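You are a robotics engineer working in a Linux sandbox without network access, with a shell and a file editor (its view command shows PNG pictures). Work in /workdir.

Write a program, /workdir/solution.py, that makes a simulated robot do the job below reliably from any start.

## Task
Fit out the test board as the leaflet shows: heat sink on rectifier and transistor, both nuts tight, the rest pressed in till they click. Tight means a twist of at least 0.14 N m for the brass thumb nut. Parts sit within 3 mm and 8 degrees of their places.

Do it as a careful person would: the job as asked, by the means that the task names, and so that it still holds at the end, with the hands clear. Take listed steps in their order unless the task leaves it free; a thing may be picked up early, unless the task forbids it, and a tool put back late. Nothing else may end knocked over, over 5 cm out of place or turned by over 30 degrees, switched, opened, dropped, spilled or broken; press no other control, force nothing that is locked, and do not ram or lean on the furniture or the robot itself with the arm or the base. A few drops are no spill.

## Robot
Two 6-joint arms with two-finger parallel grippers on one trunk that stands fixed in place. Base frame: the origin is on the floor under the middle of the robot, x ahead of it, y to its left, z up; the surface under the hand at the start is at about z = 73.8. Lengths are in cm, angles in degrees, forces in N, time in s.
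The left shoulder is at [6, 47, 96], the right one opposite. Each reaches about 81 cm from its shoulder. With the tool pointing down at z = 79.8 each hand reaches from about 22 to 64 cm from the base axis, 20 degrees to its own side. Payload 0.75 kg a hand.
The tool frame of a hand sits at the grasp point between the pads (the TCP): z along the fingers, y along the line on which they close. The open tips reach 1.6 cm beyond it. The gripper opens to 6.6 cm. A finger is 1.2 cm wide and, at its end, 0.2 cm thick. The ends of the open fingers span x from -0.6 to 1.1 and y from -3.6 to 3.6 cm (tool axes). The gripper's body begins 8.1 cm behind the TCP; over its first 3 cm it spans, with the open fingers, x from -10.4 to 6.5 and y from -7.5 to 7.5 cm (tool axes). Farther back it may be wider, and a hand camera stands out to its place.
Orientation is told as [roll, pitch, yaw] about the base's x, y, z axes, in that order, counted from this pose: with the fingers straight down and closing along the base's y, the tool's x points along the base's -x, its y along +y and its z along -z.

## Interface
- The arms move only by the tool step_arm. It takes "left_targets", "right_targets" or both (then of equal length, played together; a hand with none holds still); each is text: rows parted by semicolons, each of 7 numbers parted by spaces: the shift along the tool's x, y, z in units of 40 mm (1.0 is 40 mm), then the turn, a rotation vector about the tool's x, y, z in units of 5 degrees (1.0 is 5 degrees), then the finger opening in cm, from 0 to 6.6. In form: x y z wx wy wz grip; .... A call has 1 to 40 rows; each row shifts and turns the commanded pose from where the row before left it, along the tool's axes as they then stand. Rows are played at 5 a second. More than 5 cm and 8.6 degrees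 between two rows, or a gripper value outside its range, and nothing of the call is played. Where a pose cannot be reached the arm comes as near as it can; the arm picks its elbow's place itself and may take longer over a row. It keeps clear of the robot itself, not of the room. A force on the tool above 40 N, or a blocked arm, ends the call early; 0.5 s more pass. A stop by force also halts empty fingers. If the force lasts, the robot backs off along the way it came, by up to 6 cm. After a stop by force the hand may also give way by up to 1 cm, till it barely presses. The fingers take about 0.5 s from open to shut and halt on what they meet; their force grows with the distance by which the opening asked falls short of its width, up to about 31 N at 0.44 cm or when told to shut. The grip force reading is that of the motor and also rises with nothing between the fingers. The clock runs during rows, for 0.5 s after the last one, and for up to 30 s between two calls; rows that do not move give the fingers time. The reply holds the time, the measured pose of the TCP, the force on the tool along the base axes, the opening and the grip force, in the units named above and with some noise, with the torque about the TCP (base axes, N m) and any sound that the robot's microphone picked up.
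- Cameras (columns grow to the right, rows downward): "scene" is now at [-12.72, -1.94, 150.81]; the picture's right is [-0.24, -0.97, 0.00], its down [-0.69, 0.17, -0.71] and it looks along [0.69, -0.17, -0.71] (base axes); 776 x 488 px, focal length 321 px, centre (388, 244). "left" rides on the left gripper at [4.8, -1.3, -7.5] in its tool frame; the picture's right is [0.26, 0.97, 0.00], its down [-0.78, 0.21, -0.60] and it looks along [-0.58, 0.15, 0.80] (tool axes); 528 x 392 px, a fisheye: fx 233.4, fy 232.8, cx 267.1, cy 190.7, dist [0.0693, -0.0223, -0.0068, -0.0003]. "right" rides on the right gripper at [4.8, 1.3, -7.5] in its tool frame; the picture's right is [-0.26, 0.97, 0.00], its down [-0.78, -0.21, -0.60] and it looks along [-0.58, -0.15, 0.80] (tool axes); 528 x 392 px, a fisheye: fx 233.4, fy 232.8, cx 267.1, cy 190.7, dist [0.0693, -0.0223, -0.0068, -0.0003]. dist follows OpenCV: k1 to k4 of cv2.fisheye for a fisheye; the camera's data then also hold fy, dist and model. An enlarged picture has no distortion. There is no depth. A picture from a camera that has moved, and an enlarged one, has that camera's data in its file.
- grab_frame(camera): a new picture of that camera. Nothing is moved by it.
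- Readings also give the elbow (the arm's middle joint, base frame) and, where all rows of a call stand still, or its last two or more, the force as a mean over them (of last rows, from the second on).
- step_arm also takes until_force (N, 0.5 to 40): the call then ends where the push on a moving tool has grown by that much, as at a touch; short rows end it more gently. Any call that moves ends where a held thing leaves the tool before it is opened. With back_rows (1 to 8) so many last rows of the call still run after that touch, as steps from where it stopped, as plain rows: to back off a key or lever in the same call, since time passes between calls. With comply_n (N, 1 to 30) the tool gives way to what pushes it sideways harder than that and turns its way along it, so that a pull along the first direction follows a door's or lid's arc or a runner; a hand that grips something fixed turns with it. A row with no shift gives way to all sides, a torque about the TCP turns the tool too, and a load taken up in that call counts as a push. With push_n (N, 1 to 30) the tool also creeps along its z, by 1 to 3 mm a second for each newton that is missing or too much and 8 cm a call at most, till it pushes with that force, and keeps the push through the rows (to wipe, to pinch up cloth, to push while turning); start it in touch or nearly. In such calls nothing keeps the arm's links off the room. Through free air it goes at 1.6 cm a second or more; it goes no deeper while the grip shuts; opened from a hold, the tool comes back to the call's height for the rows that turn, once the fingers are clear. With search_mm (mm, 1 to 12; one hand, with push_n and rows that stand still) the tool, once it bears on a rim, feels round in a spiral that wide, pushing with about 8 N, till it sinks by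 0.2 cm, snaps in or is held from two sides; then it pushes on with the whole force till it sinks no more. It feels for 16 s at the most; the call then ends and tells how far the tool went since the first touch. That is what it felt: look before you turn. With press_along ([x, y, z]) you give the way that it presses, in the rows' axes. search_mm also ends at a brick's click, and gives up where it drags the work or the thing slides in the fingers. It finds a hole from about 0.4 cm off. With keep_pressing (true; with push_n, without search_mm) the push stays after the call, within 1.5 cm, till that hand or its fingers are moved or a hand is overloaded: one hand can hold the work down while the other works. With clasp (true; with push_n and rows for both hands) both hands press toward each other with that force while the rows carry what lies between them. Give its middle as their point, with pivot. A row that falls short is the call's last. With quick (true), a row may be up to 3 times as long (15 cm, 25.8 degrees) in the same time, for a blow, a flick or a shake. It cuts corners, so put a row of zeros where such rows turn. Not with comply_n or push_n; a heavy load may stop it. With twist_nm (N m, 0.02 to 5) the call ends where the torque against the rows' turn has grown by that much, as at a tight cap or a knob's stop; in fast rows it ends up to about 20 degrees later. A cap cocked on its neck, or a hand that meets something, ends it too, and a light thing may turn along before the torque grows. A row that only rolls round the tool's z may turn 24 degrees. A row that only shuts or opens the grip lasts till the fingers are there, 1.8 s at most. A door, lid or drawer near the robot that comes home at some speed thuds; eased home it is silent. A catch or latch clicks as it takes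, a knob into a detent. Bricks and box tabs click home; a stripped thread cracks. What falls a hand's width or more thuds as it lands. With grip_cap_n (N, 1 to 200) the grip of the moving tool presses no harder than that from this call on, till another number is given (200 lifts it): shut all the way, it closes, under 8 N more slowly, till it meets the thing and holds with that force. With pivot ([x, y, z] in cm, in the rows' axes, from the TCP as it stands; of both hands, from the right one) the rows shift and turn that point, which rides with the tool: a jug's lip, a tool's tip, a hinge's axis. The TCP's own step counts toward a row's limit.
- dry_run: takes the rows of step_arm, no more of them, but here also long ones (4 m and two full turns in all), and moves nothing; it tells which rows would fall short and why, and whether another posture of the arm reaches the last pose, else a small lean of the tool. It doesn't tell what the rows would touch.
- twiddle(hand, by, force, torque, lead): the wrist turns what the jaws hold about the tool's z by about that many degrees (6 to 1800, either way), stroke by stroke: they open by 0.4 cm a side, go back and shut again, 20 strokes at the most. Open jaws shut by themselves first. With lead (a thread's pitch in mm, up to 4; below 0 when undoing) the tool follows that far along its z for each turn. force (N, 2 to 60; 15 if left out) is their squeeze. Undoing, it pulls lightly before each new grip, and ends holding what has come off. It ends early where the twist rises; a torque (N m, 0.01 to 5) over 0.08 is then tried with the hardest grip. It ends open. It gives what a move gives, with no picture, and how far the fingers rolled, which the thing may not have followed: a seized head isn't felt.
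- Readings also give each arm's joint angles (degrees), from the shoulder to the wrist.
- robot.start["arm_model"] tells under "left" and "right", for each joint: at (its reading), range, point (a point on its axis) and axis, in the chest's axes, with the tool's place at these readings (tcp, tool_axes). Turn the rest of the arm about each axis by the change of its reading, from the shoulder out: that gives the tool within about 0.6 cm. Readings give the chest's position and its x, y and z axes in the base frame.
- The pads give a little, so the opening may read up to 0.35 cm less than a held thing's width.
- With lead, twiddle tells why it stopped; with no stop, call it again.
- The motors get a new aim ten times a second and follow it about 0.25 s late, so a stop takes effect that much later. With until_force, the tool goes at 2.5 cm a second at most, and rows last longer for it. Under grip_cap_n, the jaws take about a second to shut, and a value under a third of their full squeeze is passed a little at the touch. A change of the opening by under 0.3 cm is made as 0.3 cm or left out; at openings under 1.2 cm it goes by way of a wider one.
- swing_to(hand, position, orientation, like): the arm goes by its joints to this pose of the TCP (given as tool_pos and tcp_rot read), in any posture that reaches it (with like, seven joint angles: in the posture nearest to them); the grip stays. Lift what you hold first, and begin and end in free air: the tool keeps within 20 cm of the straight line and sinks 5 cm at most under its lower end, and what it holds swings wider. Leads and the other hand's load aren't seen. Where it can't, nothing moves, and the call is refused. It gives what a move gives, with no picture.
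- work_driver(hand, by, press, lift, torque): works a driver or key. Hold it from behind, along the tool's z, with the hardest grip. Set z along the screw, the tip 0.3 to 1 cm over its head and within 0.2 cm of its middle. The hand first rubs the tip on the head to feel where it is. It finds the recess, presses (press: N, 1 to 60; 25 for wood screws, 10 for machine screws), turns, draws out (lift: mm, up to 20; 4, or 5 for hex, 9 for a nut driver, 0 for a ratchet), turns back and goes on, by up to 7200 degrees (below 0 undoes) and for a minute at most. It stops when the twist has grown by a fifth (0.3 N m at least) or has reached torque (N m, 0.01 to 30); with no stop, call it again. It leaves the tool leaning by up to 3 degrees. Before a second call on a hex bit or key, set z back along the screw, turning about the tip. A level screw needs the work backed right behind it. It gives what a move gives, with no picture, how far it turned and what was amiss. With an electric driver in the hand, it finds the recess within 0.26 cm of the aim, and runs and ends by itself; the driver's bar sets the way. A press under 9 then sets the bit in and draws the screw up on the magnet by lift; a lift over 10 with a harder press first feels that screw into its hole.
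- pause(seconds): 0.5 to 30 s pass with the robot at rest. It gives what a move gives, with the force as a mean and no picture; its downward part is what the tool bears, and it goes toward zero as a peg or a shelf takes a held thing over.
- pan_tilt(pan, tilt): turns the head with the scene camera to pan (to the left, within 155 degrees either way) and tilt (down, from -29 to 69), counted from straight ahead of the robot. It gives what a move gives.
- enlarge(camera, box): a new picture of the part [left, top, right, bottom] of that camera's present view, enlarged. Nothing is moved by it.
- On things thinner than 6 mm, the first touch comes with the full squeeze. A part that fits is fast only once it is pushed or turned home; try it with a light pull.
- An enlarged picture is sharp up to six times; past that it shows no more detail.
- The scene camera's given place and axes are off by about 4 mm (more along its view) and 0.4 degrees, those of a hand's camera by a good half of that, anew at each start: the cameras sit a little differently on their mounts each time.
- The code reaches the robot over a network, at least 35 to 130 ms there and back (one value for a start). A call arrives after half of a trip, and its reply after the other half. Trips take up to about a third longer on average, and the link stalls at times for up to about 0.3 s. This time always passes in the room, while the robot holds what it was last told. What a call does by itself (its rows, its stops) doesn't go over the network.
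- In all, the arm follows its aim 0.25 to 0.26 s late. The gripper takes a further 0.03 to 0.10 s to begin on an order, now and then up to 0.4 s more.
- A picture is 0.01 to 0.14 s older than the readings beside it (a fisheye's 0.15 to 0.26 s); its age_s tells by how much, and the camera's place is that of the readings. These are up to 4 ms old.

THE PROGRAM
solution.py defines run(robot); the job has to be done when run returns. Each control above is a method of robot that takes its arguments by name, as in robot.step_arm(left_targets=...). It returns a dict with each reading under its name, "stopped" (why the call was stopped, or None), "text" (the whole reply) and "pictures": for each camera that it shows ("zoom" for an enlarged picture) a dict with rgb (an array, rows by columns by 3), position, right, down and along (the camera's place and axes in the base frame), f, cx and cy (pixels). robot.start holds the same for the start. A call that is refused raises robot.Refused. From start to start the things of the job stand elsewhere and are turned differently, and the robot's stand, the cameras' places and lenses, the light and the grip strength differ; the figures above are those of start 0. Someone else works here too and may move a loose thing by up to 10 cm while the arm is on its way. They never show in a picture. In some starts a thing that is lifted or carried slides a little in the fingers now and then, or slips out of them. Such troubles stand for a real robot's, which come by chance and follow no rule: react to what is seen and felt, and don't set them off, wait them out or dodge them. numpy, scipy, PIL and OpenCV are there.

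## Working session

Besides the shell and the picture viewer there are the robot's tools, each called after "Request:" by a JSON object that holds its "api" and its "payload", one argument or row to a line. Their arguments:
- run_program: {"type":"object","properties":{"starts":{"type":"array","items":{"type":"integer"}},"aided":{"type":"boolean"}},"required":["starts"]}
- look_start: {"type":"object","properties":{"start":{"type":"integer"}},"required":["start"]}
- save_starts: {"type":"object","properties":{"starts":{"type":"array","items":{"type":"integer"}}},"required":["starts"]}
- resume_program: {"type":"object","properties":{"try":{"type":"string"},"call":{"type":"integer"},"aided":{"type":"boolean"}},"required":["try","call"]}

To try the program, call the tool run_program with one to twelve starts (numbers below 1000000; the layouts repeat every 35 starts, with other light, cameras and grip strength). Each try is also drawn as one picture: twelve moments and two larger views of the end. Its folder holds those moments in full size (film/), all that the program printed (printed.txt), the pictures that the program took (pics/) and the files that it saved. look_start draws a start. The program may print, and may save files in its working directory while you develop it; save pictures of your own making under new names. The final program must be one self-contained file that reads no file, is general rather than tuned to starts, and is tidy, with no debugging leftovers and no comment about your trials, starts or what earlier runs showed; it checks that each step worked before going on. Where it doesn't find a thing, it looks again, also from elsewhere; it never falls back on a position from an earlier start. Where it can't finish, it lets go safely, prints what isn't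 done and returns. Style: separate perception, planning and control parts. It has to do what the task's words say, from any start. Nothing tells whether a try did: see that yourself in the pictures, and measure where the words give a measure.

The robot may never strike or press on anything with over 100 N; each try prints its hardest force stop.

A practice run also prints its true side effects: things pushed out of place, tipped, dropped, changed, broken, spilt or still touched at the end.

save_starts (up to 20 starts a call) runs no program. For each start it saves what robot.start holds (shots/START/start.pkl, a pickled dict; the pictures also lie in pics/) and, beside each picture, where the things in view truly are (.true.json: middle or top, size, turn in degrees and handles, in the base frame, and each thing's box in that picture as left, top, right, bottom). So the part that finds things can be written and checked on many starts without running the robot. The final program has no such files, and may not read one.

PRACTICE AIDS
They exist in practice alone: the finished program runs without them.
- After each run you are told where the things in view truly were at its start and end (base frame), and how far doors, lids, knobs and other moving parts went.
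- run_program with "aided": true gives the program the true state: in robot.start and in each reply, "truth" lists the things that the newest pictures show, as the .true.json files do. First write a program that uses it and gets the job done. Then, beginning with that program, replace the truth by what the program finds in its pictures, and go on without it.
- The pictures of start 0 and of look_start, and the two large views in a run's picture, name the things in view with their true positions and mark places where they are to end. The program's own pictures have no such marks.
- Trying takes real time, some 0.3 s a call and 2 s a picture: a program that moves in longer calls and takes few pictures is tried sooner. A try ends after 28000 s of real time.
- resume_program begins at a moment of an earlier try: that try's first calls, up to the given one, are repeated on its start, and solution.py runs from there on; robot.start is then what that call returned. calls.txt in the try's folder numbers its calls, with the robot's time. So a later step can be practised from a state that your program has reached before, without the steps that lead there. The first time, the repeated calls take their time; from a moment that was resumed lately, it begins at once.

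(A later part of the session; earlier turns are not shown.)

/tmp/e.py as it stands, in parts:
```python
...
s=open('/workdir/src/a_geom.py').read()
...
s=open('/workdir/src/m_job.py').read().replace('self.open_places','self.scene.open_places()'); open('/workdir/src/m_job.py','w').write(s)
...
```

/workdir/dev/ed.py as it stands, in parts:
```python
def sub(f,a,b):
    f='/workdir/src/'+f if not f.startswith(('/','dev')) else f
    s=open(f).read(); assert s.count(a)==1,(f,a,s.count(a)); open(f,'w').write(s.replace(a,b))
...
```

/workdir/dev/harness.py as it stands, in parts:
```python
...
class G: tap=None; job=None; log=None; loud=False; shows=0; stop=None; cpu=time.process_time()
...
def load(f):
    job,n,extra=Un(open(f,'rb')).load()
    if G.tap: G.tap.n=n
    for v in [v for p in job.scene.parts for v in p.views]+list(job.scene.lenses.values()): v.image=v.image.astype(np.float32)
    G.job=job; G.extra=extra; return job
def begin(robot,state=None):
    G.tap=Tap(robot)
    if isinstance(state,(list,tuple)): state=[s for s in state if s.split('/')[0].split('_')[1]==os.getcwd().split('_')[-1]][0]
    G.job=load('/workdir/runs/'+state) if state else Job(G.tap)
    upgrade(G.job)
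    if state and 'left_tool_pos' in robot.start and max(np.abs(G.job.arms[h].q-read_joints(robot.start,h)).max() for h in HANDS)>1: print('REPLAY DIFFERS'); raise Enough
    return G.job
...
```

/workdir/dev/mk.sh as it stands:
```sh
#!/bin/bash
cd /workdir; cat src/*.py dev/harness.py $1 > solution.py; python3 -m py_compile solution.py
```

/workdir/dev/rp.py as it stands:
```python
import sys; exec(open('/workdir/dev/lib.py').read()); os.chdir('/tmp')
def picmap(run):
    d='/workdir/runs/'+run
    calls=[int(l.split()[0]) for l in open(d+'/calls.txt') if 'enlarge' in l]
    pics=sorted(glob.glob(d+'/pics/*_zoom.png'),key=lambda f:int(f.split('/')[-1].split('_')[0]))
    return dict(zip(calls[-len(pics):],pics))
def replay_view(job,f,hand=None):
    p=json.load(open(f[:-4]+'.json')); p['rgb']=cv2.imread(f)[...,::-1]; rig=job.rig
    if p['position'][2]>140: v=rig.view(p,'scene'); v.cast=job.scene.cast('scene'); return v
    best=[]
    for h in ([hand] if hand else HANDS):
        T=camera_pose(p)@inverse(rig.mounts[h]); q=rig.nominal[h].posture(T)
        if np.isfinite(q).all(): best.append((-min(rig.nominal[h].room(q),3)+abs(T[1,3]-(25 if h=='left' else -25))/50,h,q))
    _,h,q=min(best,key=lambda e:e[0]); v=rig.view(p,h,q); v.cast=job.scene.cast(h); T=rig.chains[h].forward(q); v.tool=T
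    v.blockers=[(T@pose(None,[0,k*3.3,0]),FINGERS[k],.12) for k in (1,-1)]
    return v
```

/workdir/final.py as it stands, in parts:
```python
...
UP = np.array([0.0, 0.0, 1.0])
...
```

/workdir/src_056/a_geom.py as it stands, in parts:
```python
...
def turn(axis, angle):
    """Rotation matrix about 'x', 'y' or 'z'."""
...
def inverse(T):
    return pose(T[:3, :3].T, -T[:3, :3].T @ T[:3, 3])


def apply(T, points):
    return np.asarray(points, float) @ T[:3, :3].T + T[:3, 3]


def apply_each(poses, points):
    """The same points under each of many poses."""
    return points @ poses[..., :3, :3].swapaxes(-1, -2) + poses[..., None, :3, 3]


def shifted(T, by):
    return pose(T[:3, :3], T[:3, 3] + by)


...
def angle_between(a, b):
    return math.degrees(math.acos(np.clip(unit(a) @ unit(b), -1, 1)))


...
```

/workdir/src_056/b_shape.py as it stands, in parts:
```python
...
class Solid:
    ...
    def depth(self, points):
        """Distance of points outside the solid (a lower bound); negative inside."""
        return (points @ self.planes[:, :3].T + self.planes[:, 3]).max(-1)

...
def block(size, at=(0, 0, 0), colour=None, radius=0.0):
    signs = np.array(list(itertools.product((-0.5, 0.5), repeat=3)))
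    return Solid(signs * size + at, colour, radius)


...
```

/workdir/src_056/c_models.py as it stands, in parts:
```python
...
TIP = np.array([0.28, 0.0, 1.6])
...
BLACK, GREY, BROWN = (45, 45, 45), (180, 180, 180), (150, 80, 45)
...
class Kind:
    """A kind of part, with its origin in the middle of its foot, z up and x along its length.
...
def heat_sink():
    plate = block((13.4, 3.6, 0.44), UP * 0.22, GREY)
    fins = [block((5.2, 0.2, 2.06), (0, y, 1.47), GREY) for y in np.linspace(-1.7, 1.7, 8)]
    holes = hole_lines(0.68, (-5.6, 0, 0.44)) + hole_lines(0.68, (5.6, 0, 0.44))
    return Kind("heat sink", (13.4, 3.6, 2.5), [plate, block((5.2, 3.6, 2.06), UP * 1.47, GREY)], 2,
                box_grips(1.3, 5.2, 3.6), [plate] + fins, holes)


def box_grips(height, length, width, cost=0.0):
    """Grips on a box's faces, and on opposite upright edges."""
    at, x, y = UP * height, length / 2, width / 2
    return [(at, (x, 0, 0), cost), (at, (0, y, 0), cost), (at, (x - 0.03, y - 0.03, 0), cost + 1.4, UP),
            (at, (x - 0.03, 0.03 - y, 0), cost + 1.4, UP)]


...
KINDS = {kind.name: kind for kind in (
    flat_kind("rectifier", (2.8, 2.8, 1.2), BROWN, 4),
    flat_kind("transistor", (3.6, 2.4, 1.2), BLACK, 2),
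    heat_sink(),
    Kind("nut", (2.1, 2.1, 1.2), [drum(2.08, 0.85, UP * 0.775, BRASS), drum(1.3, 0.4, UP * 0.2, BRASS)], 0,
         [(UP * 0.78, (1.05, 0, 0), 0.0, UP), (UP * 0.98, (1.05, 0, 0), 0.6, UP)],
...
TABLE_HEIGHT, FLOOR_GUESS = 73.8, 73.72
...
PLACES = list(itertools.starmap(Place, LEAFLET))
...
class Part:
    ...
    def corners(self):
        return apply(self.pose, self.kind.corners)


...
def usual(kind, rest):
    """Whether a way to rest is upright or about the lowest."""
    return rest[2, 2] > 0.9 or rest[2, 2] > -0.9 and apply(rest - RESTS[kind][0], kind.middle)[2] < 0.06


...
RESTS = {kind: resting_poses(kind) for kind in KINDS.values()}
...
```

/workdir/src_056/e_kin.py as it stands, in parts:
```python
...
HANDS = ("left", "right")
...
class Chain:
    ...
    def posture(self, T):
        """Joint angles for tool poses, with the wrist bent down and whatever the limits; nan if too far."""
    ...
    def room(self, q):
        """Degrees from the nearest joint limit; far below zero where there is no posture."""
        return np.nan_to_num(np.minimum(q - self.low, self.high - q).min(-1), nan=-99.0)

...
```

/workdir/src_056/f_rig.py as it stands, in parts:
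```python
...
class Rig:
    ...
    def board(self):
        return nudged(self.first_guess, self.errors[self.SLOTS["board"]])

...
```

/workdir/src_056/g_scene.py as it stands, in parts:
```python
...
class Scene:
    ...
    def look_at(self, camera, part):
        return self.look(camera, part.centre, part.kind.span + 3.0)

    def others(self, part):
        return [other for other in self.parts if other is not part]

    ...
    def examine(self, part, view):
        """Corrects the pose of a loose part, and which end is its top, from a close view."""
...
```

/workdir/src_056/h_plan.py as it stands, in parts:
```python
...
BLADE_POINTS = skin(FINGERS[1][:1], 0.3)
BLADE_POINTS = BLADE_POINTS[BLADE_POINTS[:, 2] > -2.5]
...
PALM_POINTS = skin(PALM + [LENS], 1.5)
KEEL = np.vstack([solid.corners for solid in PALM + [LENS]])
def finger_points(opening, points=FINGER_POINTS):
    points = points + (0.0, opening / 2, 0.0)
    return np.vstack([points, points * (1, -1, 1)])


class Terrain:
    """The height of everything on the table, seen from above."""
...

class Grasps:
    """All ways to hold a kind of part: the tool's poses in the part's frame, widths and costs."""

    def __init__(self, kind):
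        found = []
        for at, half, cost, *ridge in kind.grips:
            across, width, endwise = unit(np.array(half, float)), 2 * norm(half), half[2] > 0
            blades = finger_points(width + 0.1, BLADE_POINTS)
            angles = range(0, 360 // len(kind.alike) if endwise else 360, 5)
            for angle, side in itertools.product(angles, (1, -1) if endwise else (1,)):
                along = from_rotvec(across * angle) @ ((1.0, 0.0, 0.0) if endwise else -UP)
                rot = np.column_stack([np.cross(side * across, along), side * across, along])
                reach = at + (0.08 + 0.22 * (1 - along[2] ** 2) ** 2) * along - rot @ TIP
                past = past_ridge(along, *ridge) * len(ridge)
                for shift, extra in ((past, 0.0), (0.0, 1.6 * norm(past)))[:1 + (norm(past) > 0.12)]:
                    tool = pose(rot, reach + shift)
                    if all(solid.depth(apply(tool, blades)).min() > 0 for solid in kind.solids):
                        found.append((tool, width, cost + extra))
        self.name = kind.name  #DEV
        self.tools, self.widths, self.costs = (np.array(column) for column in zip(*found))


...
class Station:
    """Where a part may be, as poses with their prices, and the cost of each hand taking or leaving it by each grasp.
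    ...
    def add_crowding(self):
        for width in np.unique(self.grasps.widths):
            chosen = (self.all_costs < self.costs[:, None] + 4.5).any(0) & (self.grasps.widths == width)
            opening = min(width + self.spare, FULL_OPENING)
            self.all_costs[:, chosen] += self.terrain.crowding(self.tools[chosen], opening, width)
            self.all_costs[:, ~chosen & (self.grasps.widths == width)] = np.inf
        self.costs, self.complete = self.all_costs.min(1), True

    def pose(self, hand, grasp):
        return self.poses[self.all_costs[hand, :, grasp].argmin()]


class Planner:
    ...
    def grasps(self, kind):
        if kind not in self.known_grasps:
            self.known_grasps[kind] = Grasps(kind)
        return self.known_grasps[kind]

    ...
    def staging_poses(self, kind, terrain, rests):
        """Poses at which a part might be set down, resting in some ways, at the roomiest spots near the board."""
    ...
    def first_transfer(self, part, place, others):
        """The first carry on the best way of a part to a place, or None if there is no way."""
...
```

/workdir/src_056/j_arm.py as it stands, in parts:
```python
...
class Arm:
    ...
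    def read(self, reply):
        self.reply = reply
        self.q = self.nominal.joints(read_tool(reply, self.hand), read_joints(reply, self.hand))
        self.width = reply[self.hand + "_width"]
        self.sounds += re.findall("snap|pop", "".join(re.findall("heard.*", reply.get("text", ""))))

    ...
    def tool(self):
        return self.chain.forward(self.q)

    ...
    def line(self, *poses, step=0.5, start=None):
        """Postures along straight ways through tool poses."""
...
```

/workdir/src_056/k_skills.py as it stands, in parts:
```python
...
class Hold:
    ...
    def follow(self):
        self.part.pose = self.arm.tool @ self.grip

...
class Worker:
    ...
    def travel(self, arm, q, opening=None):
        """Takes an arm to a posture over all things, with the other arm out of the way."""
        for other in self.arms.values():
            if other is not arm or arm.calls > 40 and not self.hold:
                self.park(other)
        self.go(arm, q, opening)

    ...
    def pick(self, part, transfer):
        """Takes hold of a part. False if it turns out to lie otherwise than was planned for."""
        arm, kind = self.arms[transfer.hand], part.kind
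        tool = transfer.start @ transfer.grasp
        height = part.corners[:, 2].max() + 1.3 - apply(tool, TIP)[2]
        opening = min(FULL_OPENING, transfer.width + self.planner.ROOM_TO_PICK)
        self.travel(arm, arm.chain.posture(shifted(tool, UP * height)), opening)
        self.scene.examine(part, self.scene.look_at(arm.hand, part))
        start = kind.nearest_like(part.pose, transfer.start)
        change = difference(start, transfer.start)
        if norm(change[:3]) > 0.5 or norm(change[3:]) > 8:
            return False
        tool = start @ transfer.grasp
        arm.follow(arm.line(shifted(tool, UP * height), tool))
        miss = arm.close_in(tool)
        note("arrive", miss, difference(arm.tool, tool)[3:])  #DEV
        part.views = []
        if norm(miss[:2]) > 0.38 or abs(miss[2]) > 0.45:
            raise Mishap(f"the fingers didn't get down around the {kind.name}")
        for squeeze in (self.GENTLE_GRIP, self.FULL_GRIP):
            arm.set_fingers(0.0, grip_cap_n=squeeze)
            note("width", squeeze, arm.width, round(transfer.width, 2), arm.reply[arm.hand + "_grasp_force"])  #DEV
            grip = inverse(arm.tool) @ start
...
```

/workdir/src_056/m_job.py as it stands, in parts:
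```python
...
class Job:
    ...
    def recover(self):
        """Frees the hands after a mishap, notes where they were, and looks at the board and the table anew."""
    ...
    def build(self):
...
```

```bash
cd /workdir && cat > /tmp/p1.py <<'E'
exec(open('/workdir/dev/ed.py').read())
sub('c_models.py','''    return Kind("heat sink", (13.4, 3.6, 2.5), [plate, block((5.2, 3.6, 2.06), UP * 1.47, GREY)], 2,
                box_grips(1.3, 5.2, 3.6), [plate] + fins, holes)''','''    outer_fins = [((0, y, 1.8), (2.6, 0, 0), 6.0) for y in (-1.35, 1.35)]
    return Kind("heat sink", (13.4, 3.6, 2.5), [plate, block((5.2, 3.6, 2.06), UP * 1.47, GREY)], 2,
                box_grips(1.3, 5.2, 3.6) + outer_fins, [plate] + fins, holes)''')
sub('h_plan.py','''class Grasps:
''','''def overhung(part, tool, opening):
    """Whether open fingers at a pose lie under a piece of a part, and so can't come straight down."""
    swept = apply(tool, finger_points(opening, BLADE_POINTS)) + UP * np.arange(0.0, 3.0, 0.2)[:, None, None]
    return any(solid.depth(apply(inverse(part.pose), swept.reshape(-1, 3))).min() < -0.1 for solid in part.kind.solids)


class Grasps:
''')
sub('k_skills.py','''        self.travel(arm, arm.chain.posture(shifted(tool, UP * height)), opening)
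        self.scene.examine(part, self.scene.look_at(arm.hand, part))
        start =''','''        back = -1.7 * tool[:3, 2] * overhung(part, tool, opening)
        self.travel(arm, arm.chain.posture(shifted(tool, back + UP * height)), opening)
        self.scene.examine(part, self.scene.look_at(arm.hand, part))
        start =''')
sub('k_skills.py','''        arm.follow(arm.line(shifted(tool, UP * height), tool))
''','''        arm.follow(arm.line(shifted(tool, back + UP * height), *[shifted(tool, back)] * bool(back.any()), tool))
''')
E
python /tmp/p1.py && cat > dev/b8.py <<'E'
exec(open('/workdir/dev/rp.py').read())
G.loud=True
for f in sys.argv[1:]:
    job=load('/workdir/runs/'+f); pl=job.planner; pl.failures={}
    part=[p for p in job.scene.parts if p.kind.name=='heat sink'][0]; place=PLACES[2]
    print(f,'board',job.rig.board[:3,3],'part',part.centre,'tilt %.0f'%angle_between(part.pose[:3,2],UP))
    for i in range(5):
        t=time.time(); tr=pl.first_transfer(part,place,job.scene.others(part))
        if not tr: print('NONE %.0fs'%(time.time()-t)); break
        print('   over',overhung(part,tr.start@tr.grasp,min(6.6,tr.width+.9)),'to',apply(tr.end,part.kind.middle),'tilt %.0f'%angle_between(tr.end[:3,2],UP),'%.0fs'%(time.time()-t))
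        if tr.final: break
        part.pose=tr.end
E
OMP_NUM_THREADS=1 timeout 500 python dev/b8.py 056_start1401/cp421.pkl 056_start1402/cp431.pkl 056_start1404/cp416.pkl
```

```text
056_start1401/cp421.pkl board [52.79  0.35 75.56] part [37.12  1.38 74.74] tilt 179
NONE 1s
056_start1402/cp431.pkl board [59.00  0.55 75.56] part [43.38  2.69 74.85] tilt 180
NONE 0s
056_start1404/cp416.pkl board [52.61  6.24 75.56] part [38.72  4.05 74.93] tilt 180
NONE 0s
```

```bash
cd /workdir && cat > dev/b9.py <<'E'
exec(open('/workdir/dev/rp.py').read())
G.loud=True
ims=[]
for f in sys.argv[1:]:
    job=load('/workdir/runs/'+f); pl=job.planner; pl.failures={}
    part=[p for p in job.scene.parts if p.kind.name=='heat sink'][0]; place=PLACES[2]; kind=part.kind; others=job.scene.others(part)
    terrain=Terrain(job.rig.board,others); g=pl.grasps(kind)
    floor = float(np.clip(part.corners[:, 2].min() - 0.05, TABLE_HEIGHT - 0.7, TABLE_HEIGHT))
    here = Station(pl, kind, [(part.pose, 0.0)], Terrain(job.rig.board, others, floor), 0.9)
    print(f,'grasps',len(g.costs),'finite before',{(w.round(1),c):int(np.isfinite(here.costs[:,(g.widths==w)&(g.costs==c)]).sum()) for w,c in set(zip(g.widths,g.costs))})
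    here.add_crowding()
    print('   after',{(w.round(1),c):int(np.isfinite(here.costs[:,(g.widths==w)&(g.costs==c)]).sum()) for w,c in set(zip(g.widths,g.costs))})
    print('   rests',[(r[2,:3].round(1).tolist(),usual(kind,r),len(pl.staging_poses(kind,terrain,[r]))) for r in RESTS[kind]])
    T=Terrain(job.rig.board,job.scene.parts); im=np.clip((T.heights-73.5)*60,0,255).astype(np.uint8)[150:720,200:1200][::-1,::-1]; ims.append(cv2.resize(im,None,fx=.7,fy=.7))
cv2.imwrite('/workdir/pics/m.png',np.vstack(ims))
E
OMP_NUM_THREADS=1 timeout 500 python dev/b9.py 056_start1401/cp421.pkl 056_start1402/cp431.pkl 056_start1404/cp416.pkl
```

```text
056_start1401/cp421.pkl grasps 376 finite before {(np.float64(6.2), np.float64(1.657115043874616)): 0, (np.float64(6.2), np.float64(1.746410161513775)): 0, (np.float64(6.2), np.float64(1.7999999999999998)): 0, (np.float64(3.6), np.float64(0.0)): 44, (np.float64(6.2), np.float64(1.706417777247591)): 0, (np.float64(6.2), np.float64(1.6571150438746152)): 0, (np.float64(6.2), np.float64(1.5999999999999996)): 0, (np.float64(6.2), np.float64(1.7064177772475912)): 0, (np.float64(6.2), np.float64(1.600000000000001)): 0, (np.float64(6.2), np.float64(1.7464101615137755)): 0, (np.float64(6.2), np.float64(1.7064177772475915)): 0, (np.float64(6.2), np.float64(1.793923101204883)): 0, (np.float64(6.2), np.float64(1.5999999999999999)): 0, (np.float64(5.2), np.float64(0.0)): 0, (np.float64(6.2), np.float64(1.6571150438746156)): 0, (np.float64(5.2), np.float64(6.0)): 0, (np.float64(6.2), np.float64(1.775877048314363)): 0, (np.float64(6.2), np.float64(1.7758770483143633)): 0, (np.float64(6.2), np.float64(1.6571150438746158)): 0, (np.float64(6.2), np.float64(1.4)): 0, (np.float64(6.2), np.float64(1.7064177772475908)): 0, (np.float64(2.5), np.float64(0.8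)): 0}
   after {(np.float64(6.2), np.float64(1.657115043874616)): 0, (np.float64(6.2), np.float64(1.746410161513775)): 0, (np.float64(6.2), np.float64(1.7999999999999998)): 0, (np.float64(3.6), np.float64(0.0)): 42, (np.float64(6.2), np.float64(1.706417777247591)): 0, (np.float64(6.2), np.float64(1.6571150438746152)): 0, (np.float64(6.2), np.float64(1.5999999999999996)): 0, (np.float64(6.2), np.float64(1.7064177772475912)): 0, (np.float64(6.2), np.float64(1.600000000000001)): 0, (np.float64(6.2), np.float64(1.7464101615137755)): 0, (np.float64(6.2), np.float64(1.7064177772475915)): 0, (np.float64(6.2), np.float64(1.793923101204883)): 0, (np.float64(6.2), np.float64(1.5999999999999999)): 0, (np.float64(5.2), np.float64(0.0)): 0, (np.float64(6.2), np.float64(1.6571150438746156)): 0, (np.float64(5.2), np.float64(6.0)): 0, (np.float64(6.2), np.float64(1.775877048314363)): 0, (np.float64(6.2), np.float64(1.7758770483143633)): 0, (np.float64(6.2), np.float64(1.6571150438746158)): 0, (np.float64(6.2), np.float64(1.4)): 0, (np.float64(6.2), np.float64(1.7064177772475908)): 0, (np.float64(2.5), np.float64(0.8)): 0}
   rests [([0.0, 0.0, 1.0], np.True_, 19), ([-0.0, 0.0, -1.0], np.False_, 96), ([-0.0, -1.0, 0.0], np.False_, 61)]
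056_start1402/cp431.pkl grasps 376 finite before {(np.float64(6.2), np.float64(1.657115043874616)): 0, (np.float64(6.2), np.float64(1.746410161513775)): 0, (np.float64(6.2), np.float64(1.7999999999999998)): 0, (np.float64(3.6), np.float64(0.0)): 37, (np.float64(6.2), np.float64(1.706417777247591)): 0, (np.float64(6.2), np.float64(1.6571150438746152)): 0, (np.float64(6.2), np.float64(1.5999999999999996)): 0, (np.float64(6.2), np.float64(1.7064177772475912)): 0, (np.float64(6.2), np.float64(1.600000000000001)): 0, (np.float64(6.2), np.float64(1.7464101615137755)): 0, (np.float64(6.2), np.float64(1.7064177772475915)): 0, (np.float64(6.2), np.float64(1.793923101204883)): 0, (np.float64(6.2), np.float64(1.5999999999999999)): 0, (np.float64(5.2), np.float64(0.0)): 0, (np.float64(6.2), np.float64(1.6571150438746156)): 0, (np.float64(5.2), np.float64(6.0)): 0, (np.float64(6.2), np.float64(1.775877048314363)): 0, (np.float64(6.2), np.float64(1.7758770483143633)): 0, (np.float64(6.2), np.float64(1.6571150438746158)): 0, (np.float64(6.2), np.float64(1.4)): 0, (np.float64(6.2), np.float64(1.7064177772475908)): 0, (np.float64(2.5), np.float64(0.8)): 0}
   after {(np.float64(6.2), np.float64(1.657115043874616)): 0, (np.float64(6.2), np.float64(1.746410161513775)): 0, (np.float64(6.2), np.float64(1.7999999999999998)): 0, (np.float64(3.6), np.float64(0.0)): 35, (np.float64(6.2), np.float64(1.706417777247591)): 0, (np.float64(6.2), np.float64(1.6571150438746152)): 0, (np.float64(6.2), np.float64(1.5999999999999996)): 0, (np.float64(6.2), np.float64(1.7064177772475912)): 0, (np.float64(6.2), np.float64(1.600000000000001)): 0, (np.float64(6.2), np.float64(1.7464101615137755)): 0, (np.float64(6.2), np.float64(1.7064177772475915)): 0, (np.float64(6.2), np.float64(1.793923101204883)): 0, (np.float64(6.2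), np.float64(1.5999999999999999)): 0, (np.float64(5.2), np.float64(0.0)): 0, (np.float64(6.2), np.float64(1.6571150438746156)): 0, (np.float64(5.2), np.float64(6.0)): 0, (np.float64(6.2), np.float64(1.775877048314363)): 0, (np.float64(6.2), np.float64(1.7758770483143633)): 0, (np.float64(6.2), np.float64(1.6571150438746158)): 0, (np.float64(6.2), np.float64(1.4)): 0, (np.float64(6.2), np.float64(1.7064177772475908)): 0, (np.float64(2.5), np.float64(0.8)): 0}
   rests [([0.0, 0.0, 1.0], np.True_, 19), ([-0.0, 0.0, -1.0], np.False_, 96), ([-0.0, -1.0, 0.0], np.False_, 56)]
056_start1404/cp416.pkl grasps 376 finite before {(np.float64(6.2), np.float64(1.657115043874616)): 0, (np.float64(6.2), np.float64(1.746410161513775)): 0, (np.float64(6.2), np.float64(1.7999999999999998)): 0, (np.float64(3.6), np.float64(0.0)): 43, (np.float64(6.2), np.float64(1.706417777247591)): 0, (np.float64(6.2), np.float64(1.6571150438746152)): 0, (np.float64(6.2), np.float64(1.5999999999999996)): 0, (np.float64(6.2), np.float64(1.7064177772475912)): 0, (np.float64(6.2), np.float64(1.600000000000001)): 0, (np.float64(6.2), np.float64(1.7464101615137755)): 0, (np.float64(6.2), np.float64(1.7064177772475915)): 0, (np.float64(6.2), np.float64(1.793923101204883)): 0, (np.float64(6.2), np.float64(1.5999999999999999)): 0, (np.float64(5.2), np.float64(0.0)): 0, (np.float64(6.2), np.float64(1.6571150438746156)): 0, (np.float64(5.2), np.float64(6.0)): 0, (np.float64(6.2), np.float64(1.775877048314363)): 0, (np.float64(6.2), np.float64(1.7758770483143633)): 0, (np.float64(6.2), np.float64(1.6571150438746158)): 0, (np.float64(6.2), np.float64(1.4)): 0, (np.float64(6.2), np.float64(1.7064177772475908)): 0, (np.float64(2.5), np.float64(0.8)): 0}
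   after {(np.float64(6.2), np.float64(1.657115043874616)): 0, (np.float64(6.2), np.float64(1.746410161513775)): 0, (np.float64(6.2), np.float64(1.7999999999999998)): 0, (np.float64(3.6), np.float64(0.0)): 38, (np.float64(6.2), np.float64(1.706417777247591)): 0, (np.float64(6.2), np.float64(1.6571150438746152)): 0, (np.float64(6.2), np.float64(1.5999999999999996)): 0, (np.float64(6.2), np.float64(1.7064177772475912)): 0, (np.float64(6.2), np.float64(1.600000000000001)): 0, (np.float64(6.2), np.float64(1.7464101615137755)): 0, (np.float64(6.2), np.float64(1.7064177772475915)): 0, (np.float64(6.2), np.float64(1.793923101204883)): 0, (np.float64(6.2), np.float64(1.5999999999999999)): 0, (np.float64(5.2), np.float64(0.0)): 0, (np.float64(6.2), np.float64(1.6571150438746156)): 0, (np.float64(5.2), np.float64(6.0)): 0, (np.float64(6.2), np.float64(1.775877048314363)): 0, (np.float64(6.2), np.float64(1.7758770483143633)): 0, (np.float64(6.2), np.float64(1.6571150438746158)): 0, (np.float64(6.2), np.float64(1.4)): 0, (np.float64(6.2), np.float64(1.7064177772475908)): 0, (np.float64(2.5), np.float64(0.8)): 0}
   rests [([0.0, 0.0, 1.0], np.True_, 10), ([-0.0, 0.0, -1.0], np.False_, 96), ([-0.0, -1.0, 0.0], np.False_, 46)]
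```

View /workdir/pics/m.png

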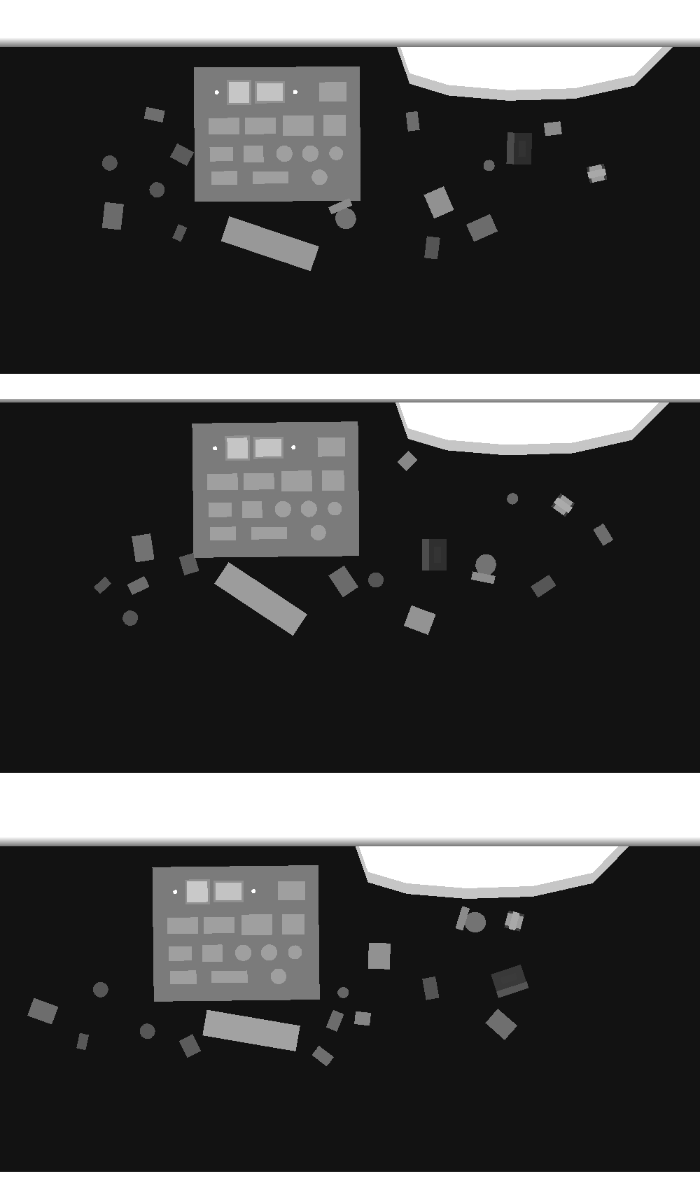

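```bash
cd /workdir && cat > dev/b10.py <<'E'
exec(open('/workdir/dev/rp.py').read())
k=KINDS['heat sink']
for y,z in ((1.35,1.8),(1.5,1.8),(1.5,1.9),(1.6,1.8),(1.6,1.9),(1.5,2.0),(1.7,1.9)):
    k.grips=[((0,y,z),(2.6,0,0),6.0)]
    g=Grasps(k); up=g.tools[:,2,2]; i=np.argsort(-up)[:3]
    print(y,z,[(round(math.degrees(math.acos(up[j]))), apply(g.tools[j],TIP)[1:].round(2).tolist(), round(apply(g.tools[j],finger_points(6.1))[:,2].max(),2), round(apply(g.tools[j],PALM_POINTS)[:,2].max(),2), round(apply(g.tools[j]@pose(turn('z',180)),PALM_POINTS)[:,2].max(),2)) for j in i])
E
OMP_NUM_THREADS=1 timeout 500 python dev/b10.py
```

```text
1.35 1.8 [(50, [1.23, 1.9], np.float64(2.24), np.float64(2.95), np.float64(1.03)), (55, [1.2, 1.9], np.float64(2.26), np.float64(4.28), np.float64(1.95)), (60, [1.17, 1.9], np.float64(2.28), np.float64(5.6), np.float64(2.96))]
1.5 1.8 [(45, [1.4, 1.9], np.float64(2.21), np.float64(1.6), np.float64(0.11)), (50, [1.38, 1.9], np.float64(2.24), np.float64(2.95), np.float64(1.03)), (55, [1.35, 1.9], np.float64(2.26), np.float64(4.28), np.float64(1.95))]
1.5 1.9 [(40, [1.42, 1.99], np.float64(2.27), np.float64(0.35), np.float64(-0.69)), (45, [1.4, 2.0], np.float64(2.31), np.float64(1.7), np.float64(0.21)), (50, [1.38, 2.0], np.float64(2.34), np.float64(3.05), np.float64(1.13))]
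1.6 1.8 [(40, [1.52, 1.89], np.float64(2.17), np.float64(0.25), np.float64(-0.79)), (45, [1.5, 1.9], np.float64(2.21), np.float64(1.6), np.float64(0.11)), (50, [1.48, 1.9], np.float64(2.24), np.float64(2.95), np.float64(1.03))]
1.6 1.9 [(35, [1.54, 1.99], np.float64(2.24), np.float64(-0.98), np.float64(-1.57)), (40, [1.52, 1.99], np.float64(2.27), np.float64(0.35), np.float64(-0.69)), (45, [1.5, 2.0], np.float64(2.31), np.float64(1.7), np.float64(0.21))]
1.5 2.0 [(40, [1.42, 2.09], np.float64(2.37), np.float64(0.45), np.float64(-0.59)), (45, [1.4, 2.1], np.float64(2.41), np.float64(1.8), np.float64(0.31)), (50, [1.38, 2.1], np.float64(2.44), np.float64(3.15), np.float64(1.23))]
1.7 1.9 [(35, [1.64, 1.99], np.float64(2.24), np.float64(-0.98), np.float64(-1.57)), (40, [1.62, 1.99], np.float64(2.27), np.float64(0.35), np.float64(-0.69)), (45, [1.6, 2.0], np.float64(2.31), np.float64(1.7), np.float64(0.21))]
```

```bash
cd /workdir && cat > dev/b10.py <<'E'
exec(open('/workdir/dev/rp.py').read())
job=load('/workdir/runs/056_start1401/cp421.pkl'); pl=job.planner; pl.failures={}
part=[p for p in job.scene.parts if p.kind.name=='heat sink'][0]; place=PLACES[2]; kind=part.kind; others=job.scene.others(part)
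terrain=Terrain(job.rig.board,others); g=pl.grasps(kind); new=g.costs>5.9; old=(g.widths==5.2)&~new
print(new.sum(), sorted(np.degrees(np.arccos(g.tools[new,2,2])).round())[:8])
for r in RESTS[kind]:
    st=[Station(pl,kind,[(T,0.)],terrain,.9) for T in pl.staging_poses(kind,terrain,[r])]
    a=np.array([s.costs for s in st]); [s.add_crowding() for s in st]; b=np.array([s.costs for s in st])
    print(r[2,:3].round(1),len(st),'new',np.isfinite(a[...,new]).sum(),np.isfinite(b[...,new]).sum(),'old',np.isfinite(a[...,old]).sum(),np.isfinite(b[...,old]).sum(), np.flatnonzero(np.isfinite(b).any((0,1))&new))
    if r[2,2]<-.9:
        tools=np.array([s.tools[:,new] for s in st]).reshape(-1,4,4); lean=np.degrees(np.arccos(-tools[:,2,2])); tools=tools[lean<64]; lean=lean[lean<64]
        keel=apply_each(tools,KEEL)[...,2].min(1)-73.8
        for h in HANDS:
            c=job.rig.chains[h]; q=c.posture(tools); room=c.room(q); ok=(room>-1.5)
            print(h,len(tools),'ok',ok.sum(),'lean',np.unique(lean[ok].round()),'keel',np.unique(keel[ok].round(1)),'q2',q[ok,2].round()[:10])
E
OMP_NUM_THREADS=1 timeout 500 python dev/b10.py
```

```text
86 [np.float64(50.0), np.float64(55.0), np.float64(60.0), np.float64(60.0), np.float64(65.0), np.float64(65.0), np.float64(70.0), np.float64(70.0)]
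[0.00 0.00 1.00] 19 new 1466 1339 old 697 660 [218 219 220 221 222 223 224 225 226 227 228 249 250 251 252 253 254 255 256 257 258 259 260 261 262 263 264 265 266 267 268 269 270 271 292 293 294 295 296 297 298 299 300 301 302 303]
[-0.00  0.00 -1.00] 96 new 0 0 old 0 0 []
left 768 ok 322 lean [50.00 55.00 60.00] keel [-3.10 -1.80 -0.40  0.00] q2 [64.00 67.00 69.00 68.00 72.00 75.00 77.00 76.00 69.00 71.00]
right 768 ok 300 lean [50.00 55.00 60.00] keel [-3.10 -1.80 -0.40  0.00] q2 [123.00 123.00 123.00 123.00 111.00  56.00  51.00  47.00 112.00 112.00]
[-0.00 -1.00  0.00] 61 new 4357 4129 old 1492 1406 [224 225 226 227 228 229 230 231 232 233 234 235 236 237 238 239 240 241 242 243 244 245 246 247 248 249 250 251 252 268 269 270 271 272 273 274 275 276 277 278 279 280 281 282 283 284 285 286 287
 288 289 290 291 292 293 294 295 296 297]
```

```bash
cd /workdir && python - <<'E'
exec(open('/workdir/dev/ed.py').read())
sub('c_models.py','''[((0, y, 1.8), (2.6, 0, 0), 6.0) for y in (-1.35, 1.35)]''','''[((0, y, 1.9), (2.6, 0, 0), 6.0) for y in (-1.5, 1.5)]''')
E
OMP_NUM_THREADS=1 timeout 500 python dev/b10.py | cut -c1-200; OMP_NUM_THREADS=1 timeout 500 python dev/b8.py 056_start1401/cp421.pkl 056_start1402/cp431.pkl 056_start1404/cp416.pkl
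```

```text
91 [np.float64(40.0), np.float64(45.0), np.float64(50.0), np.float64(50.0), np.float64(55.0), np.float64(55.0), np.float64(60.0), np.float64(60.0)]
[0.00 0.00 1.00] 19 new 1463 1338 old 697 660 [218 219 220 221 222 223 224 225 226 227 228 251 252 253 254 255 256 257 258 259 260 261 262 263 264 265 266 267 268 269 270 271 272 273 297 298 299 300 3
[-0.00  0.00 -1.00] 96 new 580 306 old 0 0 [243 244 281 282]
left 1536 ok 696 lean [40.00 45.00 50.00 55.00 60.00] keel [-3.20 -1.90 -0.50 -0.10  0.80  0.90  1.80  2.10] q2 [57.00 61.00 65.00 67.00 69.00 69.00 67.00 64.00 64.00 69.00]
right 1536 ok 638 lean [40.00 45.00 50.00 55.00 60.00] keel [-3.20 -1.90 -0.50 -0.10  0.80  0.90  1.80  2.10] q2 [123.00 123.00 123.00  54.00  47.00  41.00 122.00 122.00 123.00 123.00]
[-0.00 -1.00  0.00] 61 new 4704 3084 old 1492 1406 [224 225 226 227 228 229 230 231 232 233 234 235 236 237 238 239 240 241 242 243 244 281 282 283 284 285 286 287 288 289 290 291 292 293 294 295 296 
056_start1401/cp421.pkl board [52.79  0.35 75.56] part [37.12  1.38 74.74] tilt 179
0 plan heat sink right stage cost 12.7 w 3.6 lean 1 0 room 9 35
   over False to [ 36.29 -15.15  75.05] tilt 180 2s
0 plan heat sink right stage cost 11.2 w 5.2 lean 40 50 room 18 30
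   over True to [ 36.29 -15.15  75.60] tilt 90 0s
0 plan heat sink left final cost 2.8 w 5.2 lean 45 45 room 8 6
   over False to [58.76  3.39 78.01] tilt 0 0s
056_start1402/cp431.pkl board [59.00  0.55 75.56] part [43.38  2.69 74.85] tilt 180
0 plan heat sink left stage cost 15.4 w 5.2 lean 50 40 room 15 10
   over True to [42.00 10.55 75.60] tilt 90 1s
0 plan heat sink left stage cost 7.0 w 5.2 lean 45 45 room 19 15
   over False to [43.00  0.05 75.05] tilt 0 0s
0 plan heat sink left final cost 4.7 w 6.2 lean 45 45 room 8 4
   over False to [64.97  3.62 78.01] tilt 0 0s
056_start1404/cp416.pkl board [52.61  6.24 75.56] part [38.72  4.05 74.93] tilt 180
0 plan heat sink left stage cost 10.9 w 5.2 lean 45 45 room 26 19
   over True to [37.61  6.24 75.60] tilt 90 0s
0 plan heat sink left final cost 2.3 w 5.2 lean 45 45 room 9 17
   over False to [58.58  9.31 78.01] tilt 0 0s
```

```bash
cd /workdir && cat > dev/x10.py <<'E'
def run(robot):
    G.max_mishaps=2; G.stop=lambda job:sum(bool(p.place) for p in job.scene.parts)>=3
    job=begin(robot,['056_start1401/cp299.pkl','056_start1402/cp322.pkl','056_start1404/cp300.pkl'])
    try:
        job.recover(); job.build()
    except Enough: pass
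    print([p.kind.name for p in job.scene.parts if p.place],G.tap.n)
E
bash dev/mk.sh dev/x10.py
```

```text
(no output)
```

Request:
{"api": "resume_program", "payload": {
  "try": "056_start1401",
  "call": 299,
  "aided": true
}}

```text
start 1401: the program ran to its end; ended at 1044 s after 62 calls; force stops 0; side effects: none; picture: runs/057_start1401/film.png
truly, at the start (base frame, cm): bridge rectifier middle [44.0, -16.9, 74.4], turned 145.0 degrees; power transistor middle [33.4, 8.9, 74.4], turned -89.0 degrees; long heat sink middle [38.3, 3.1, 75.0], turned -91.0 degrees; choke coil middle [41.5, -9.3, 74.7], turned -67.0 degrees; black box capacitor middle [39.6, -28.9, 74.6], turned -67.0 degrees; black box capacitor middle [41.7, 23.7, 74.6], turned 173.0 degrees; grey box capacitor middle [43.3, -22.8, 74.9], turned -157.0 degrees; small transformer middle [47.5, -45.4, 74.8], turned 101.0 degrees; yellow box capacitor middle [50.4, 13.8, 74.4], turned 61.0 degrees; plug-in relay middle [53.8, -39.1, 74.7], turned -82.0 degrees; blue can capacitor middle [56.2, 17.7, 74.6], turned 75.0 degrees; blue can capacitor middle [54.9, -19.1, 74.6], turned -172.0 degrees; purple can capacitor middle [39.2, 14.2, 74.4], turned 157.0 degrees; fuse carrier middle [36.8, -21.7, 74.4], turned -7.0 degrees; control card middle [50.9, -34.3, 74.2], turned -2.0 degrees; round buzzer middle [48.5, -30.0, 74.5], turned 154.0 degrees
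truly, at the end (base frame, cm): bridge rectifier middle [59.3, 5.6, 76.2], turned -180.0 degrees; power transistor middle [59.3, 1.1, 76.2], turned -90.0 degrees; long heat sink middle [38.3, 3.3, 75.0], turned -107.0 degrees; choke coil middle [41.5, -9.3, 74.7], turned -67.0 degrees; black box capacitor middle [39.6, -28.9, 74.6], turned -67.0 degrees; black box capacitor middle [41.7, 23.7, 74.6], turned 173.0 degrees; grey box capacitor middle [43.3, -22.8, 74.9], turned -157.0 degrees; small transformer middle [47.5, -45.4, 74.8], turned 101.0 degrees; yellow box capacitor middle [50.4, 13.8, 74.4], turned 61.0 degrees; plug-in relay middle [53.8, -39.1, 74.7], turned -82.0 degrees; blue can capacitor middle [56.2, 17.7, 74.6], turned 75.0 degrees; blue can capacitor middle [54.9, -19.1, 74.6], turned -172.0 degrees; purple can capacitor middle [39.2, 14.2, 74.4], turned 157.0 degrees; fuse carrier middle [36.8, -21.7, 74.4], turned -7.0 degrees; control card middle [50.9, -34.3, 74.2], turned -2.0 degrees; round buzzer middle [48.5, -30.0, 74.5], turned 154.0 degrees
Trouble: the left arm stopped: out of reach, approached as far as the arm can: row 39 (row 39: the arm would meet the robot's body; short by 0.9 cm and 0.0 degrees)
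Trouble: the left arm stopped: out of reach, approached as far as the arm can: row 39 (row 39: the arm would meet the robot's body; short by 0.7 cm and 0.0 degrees)
Trouble: the left arm stopped: out of reach, approached as far as the arm can: row 39 (row 39: the arm would meet the robot's body; short by 0.6 cm and 0.0 degrees)
['transistor', 'rectifier'] 361
```

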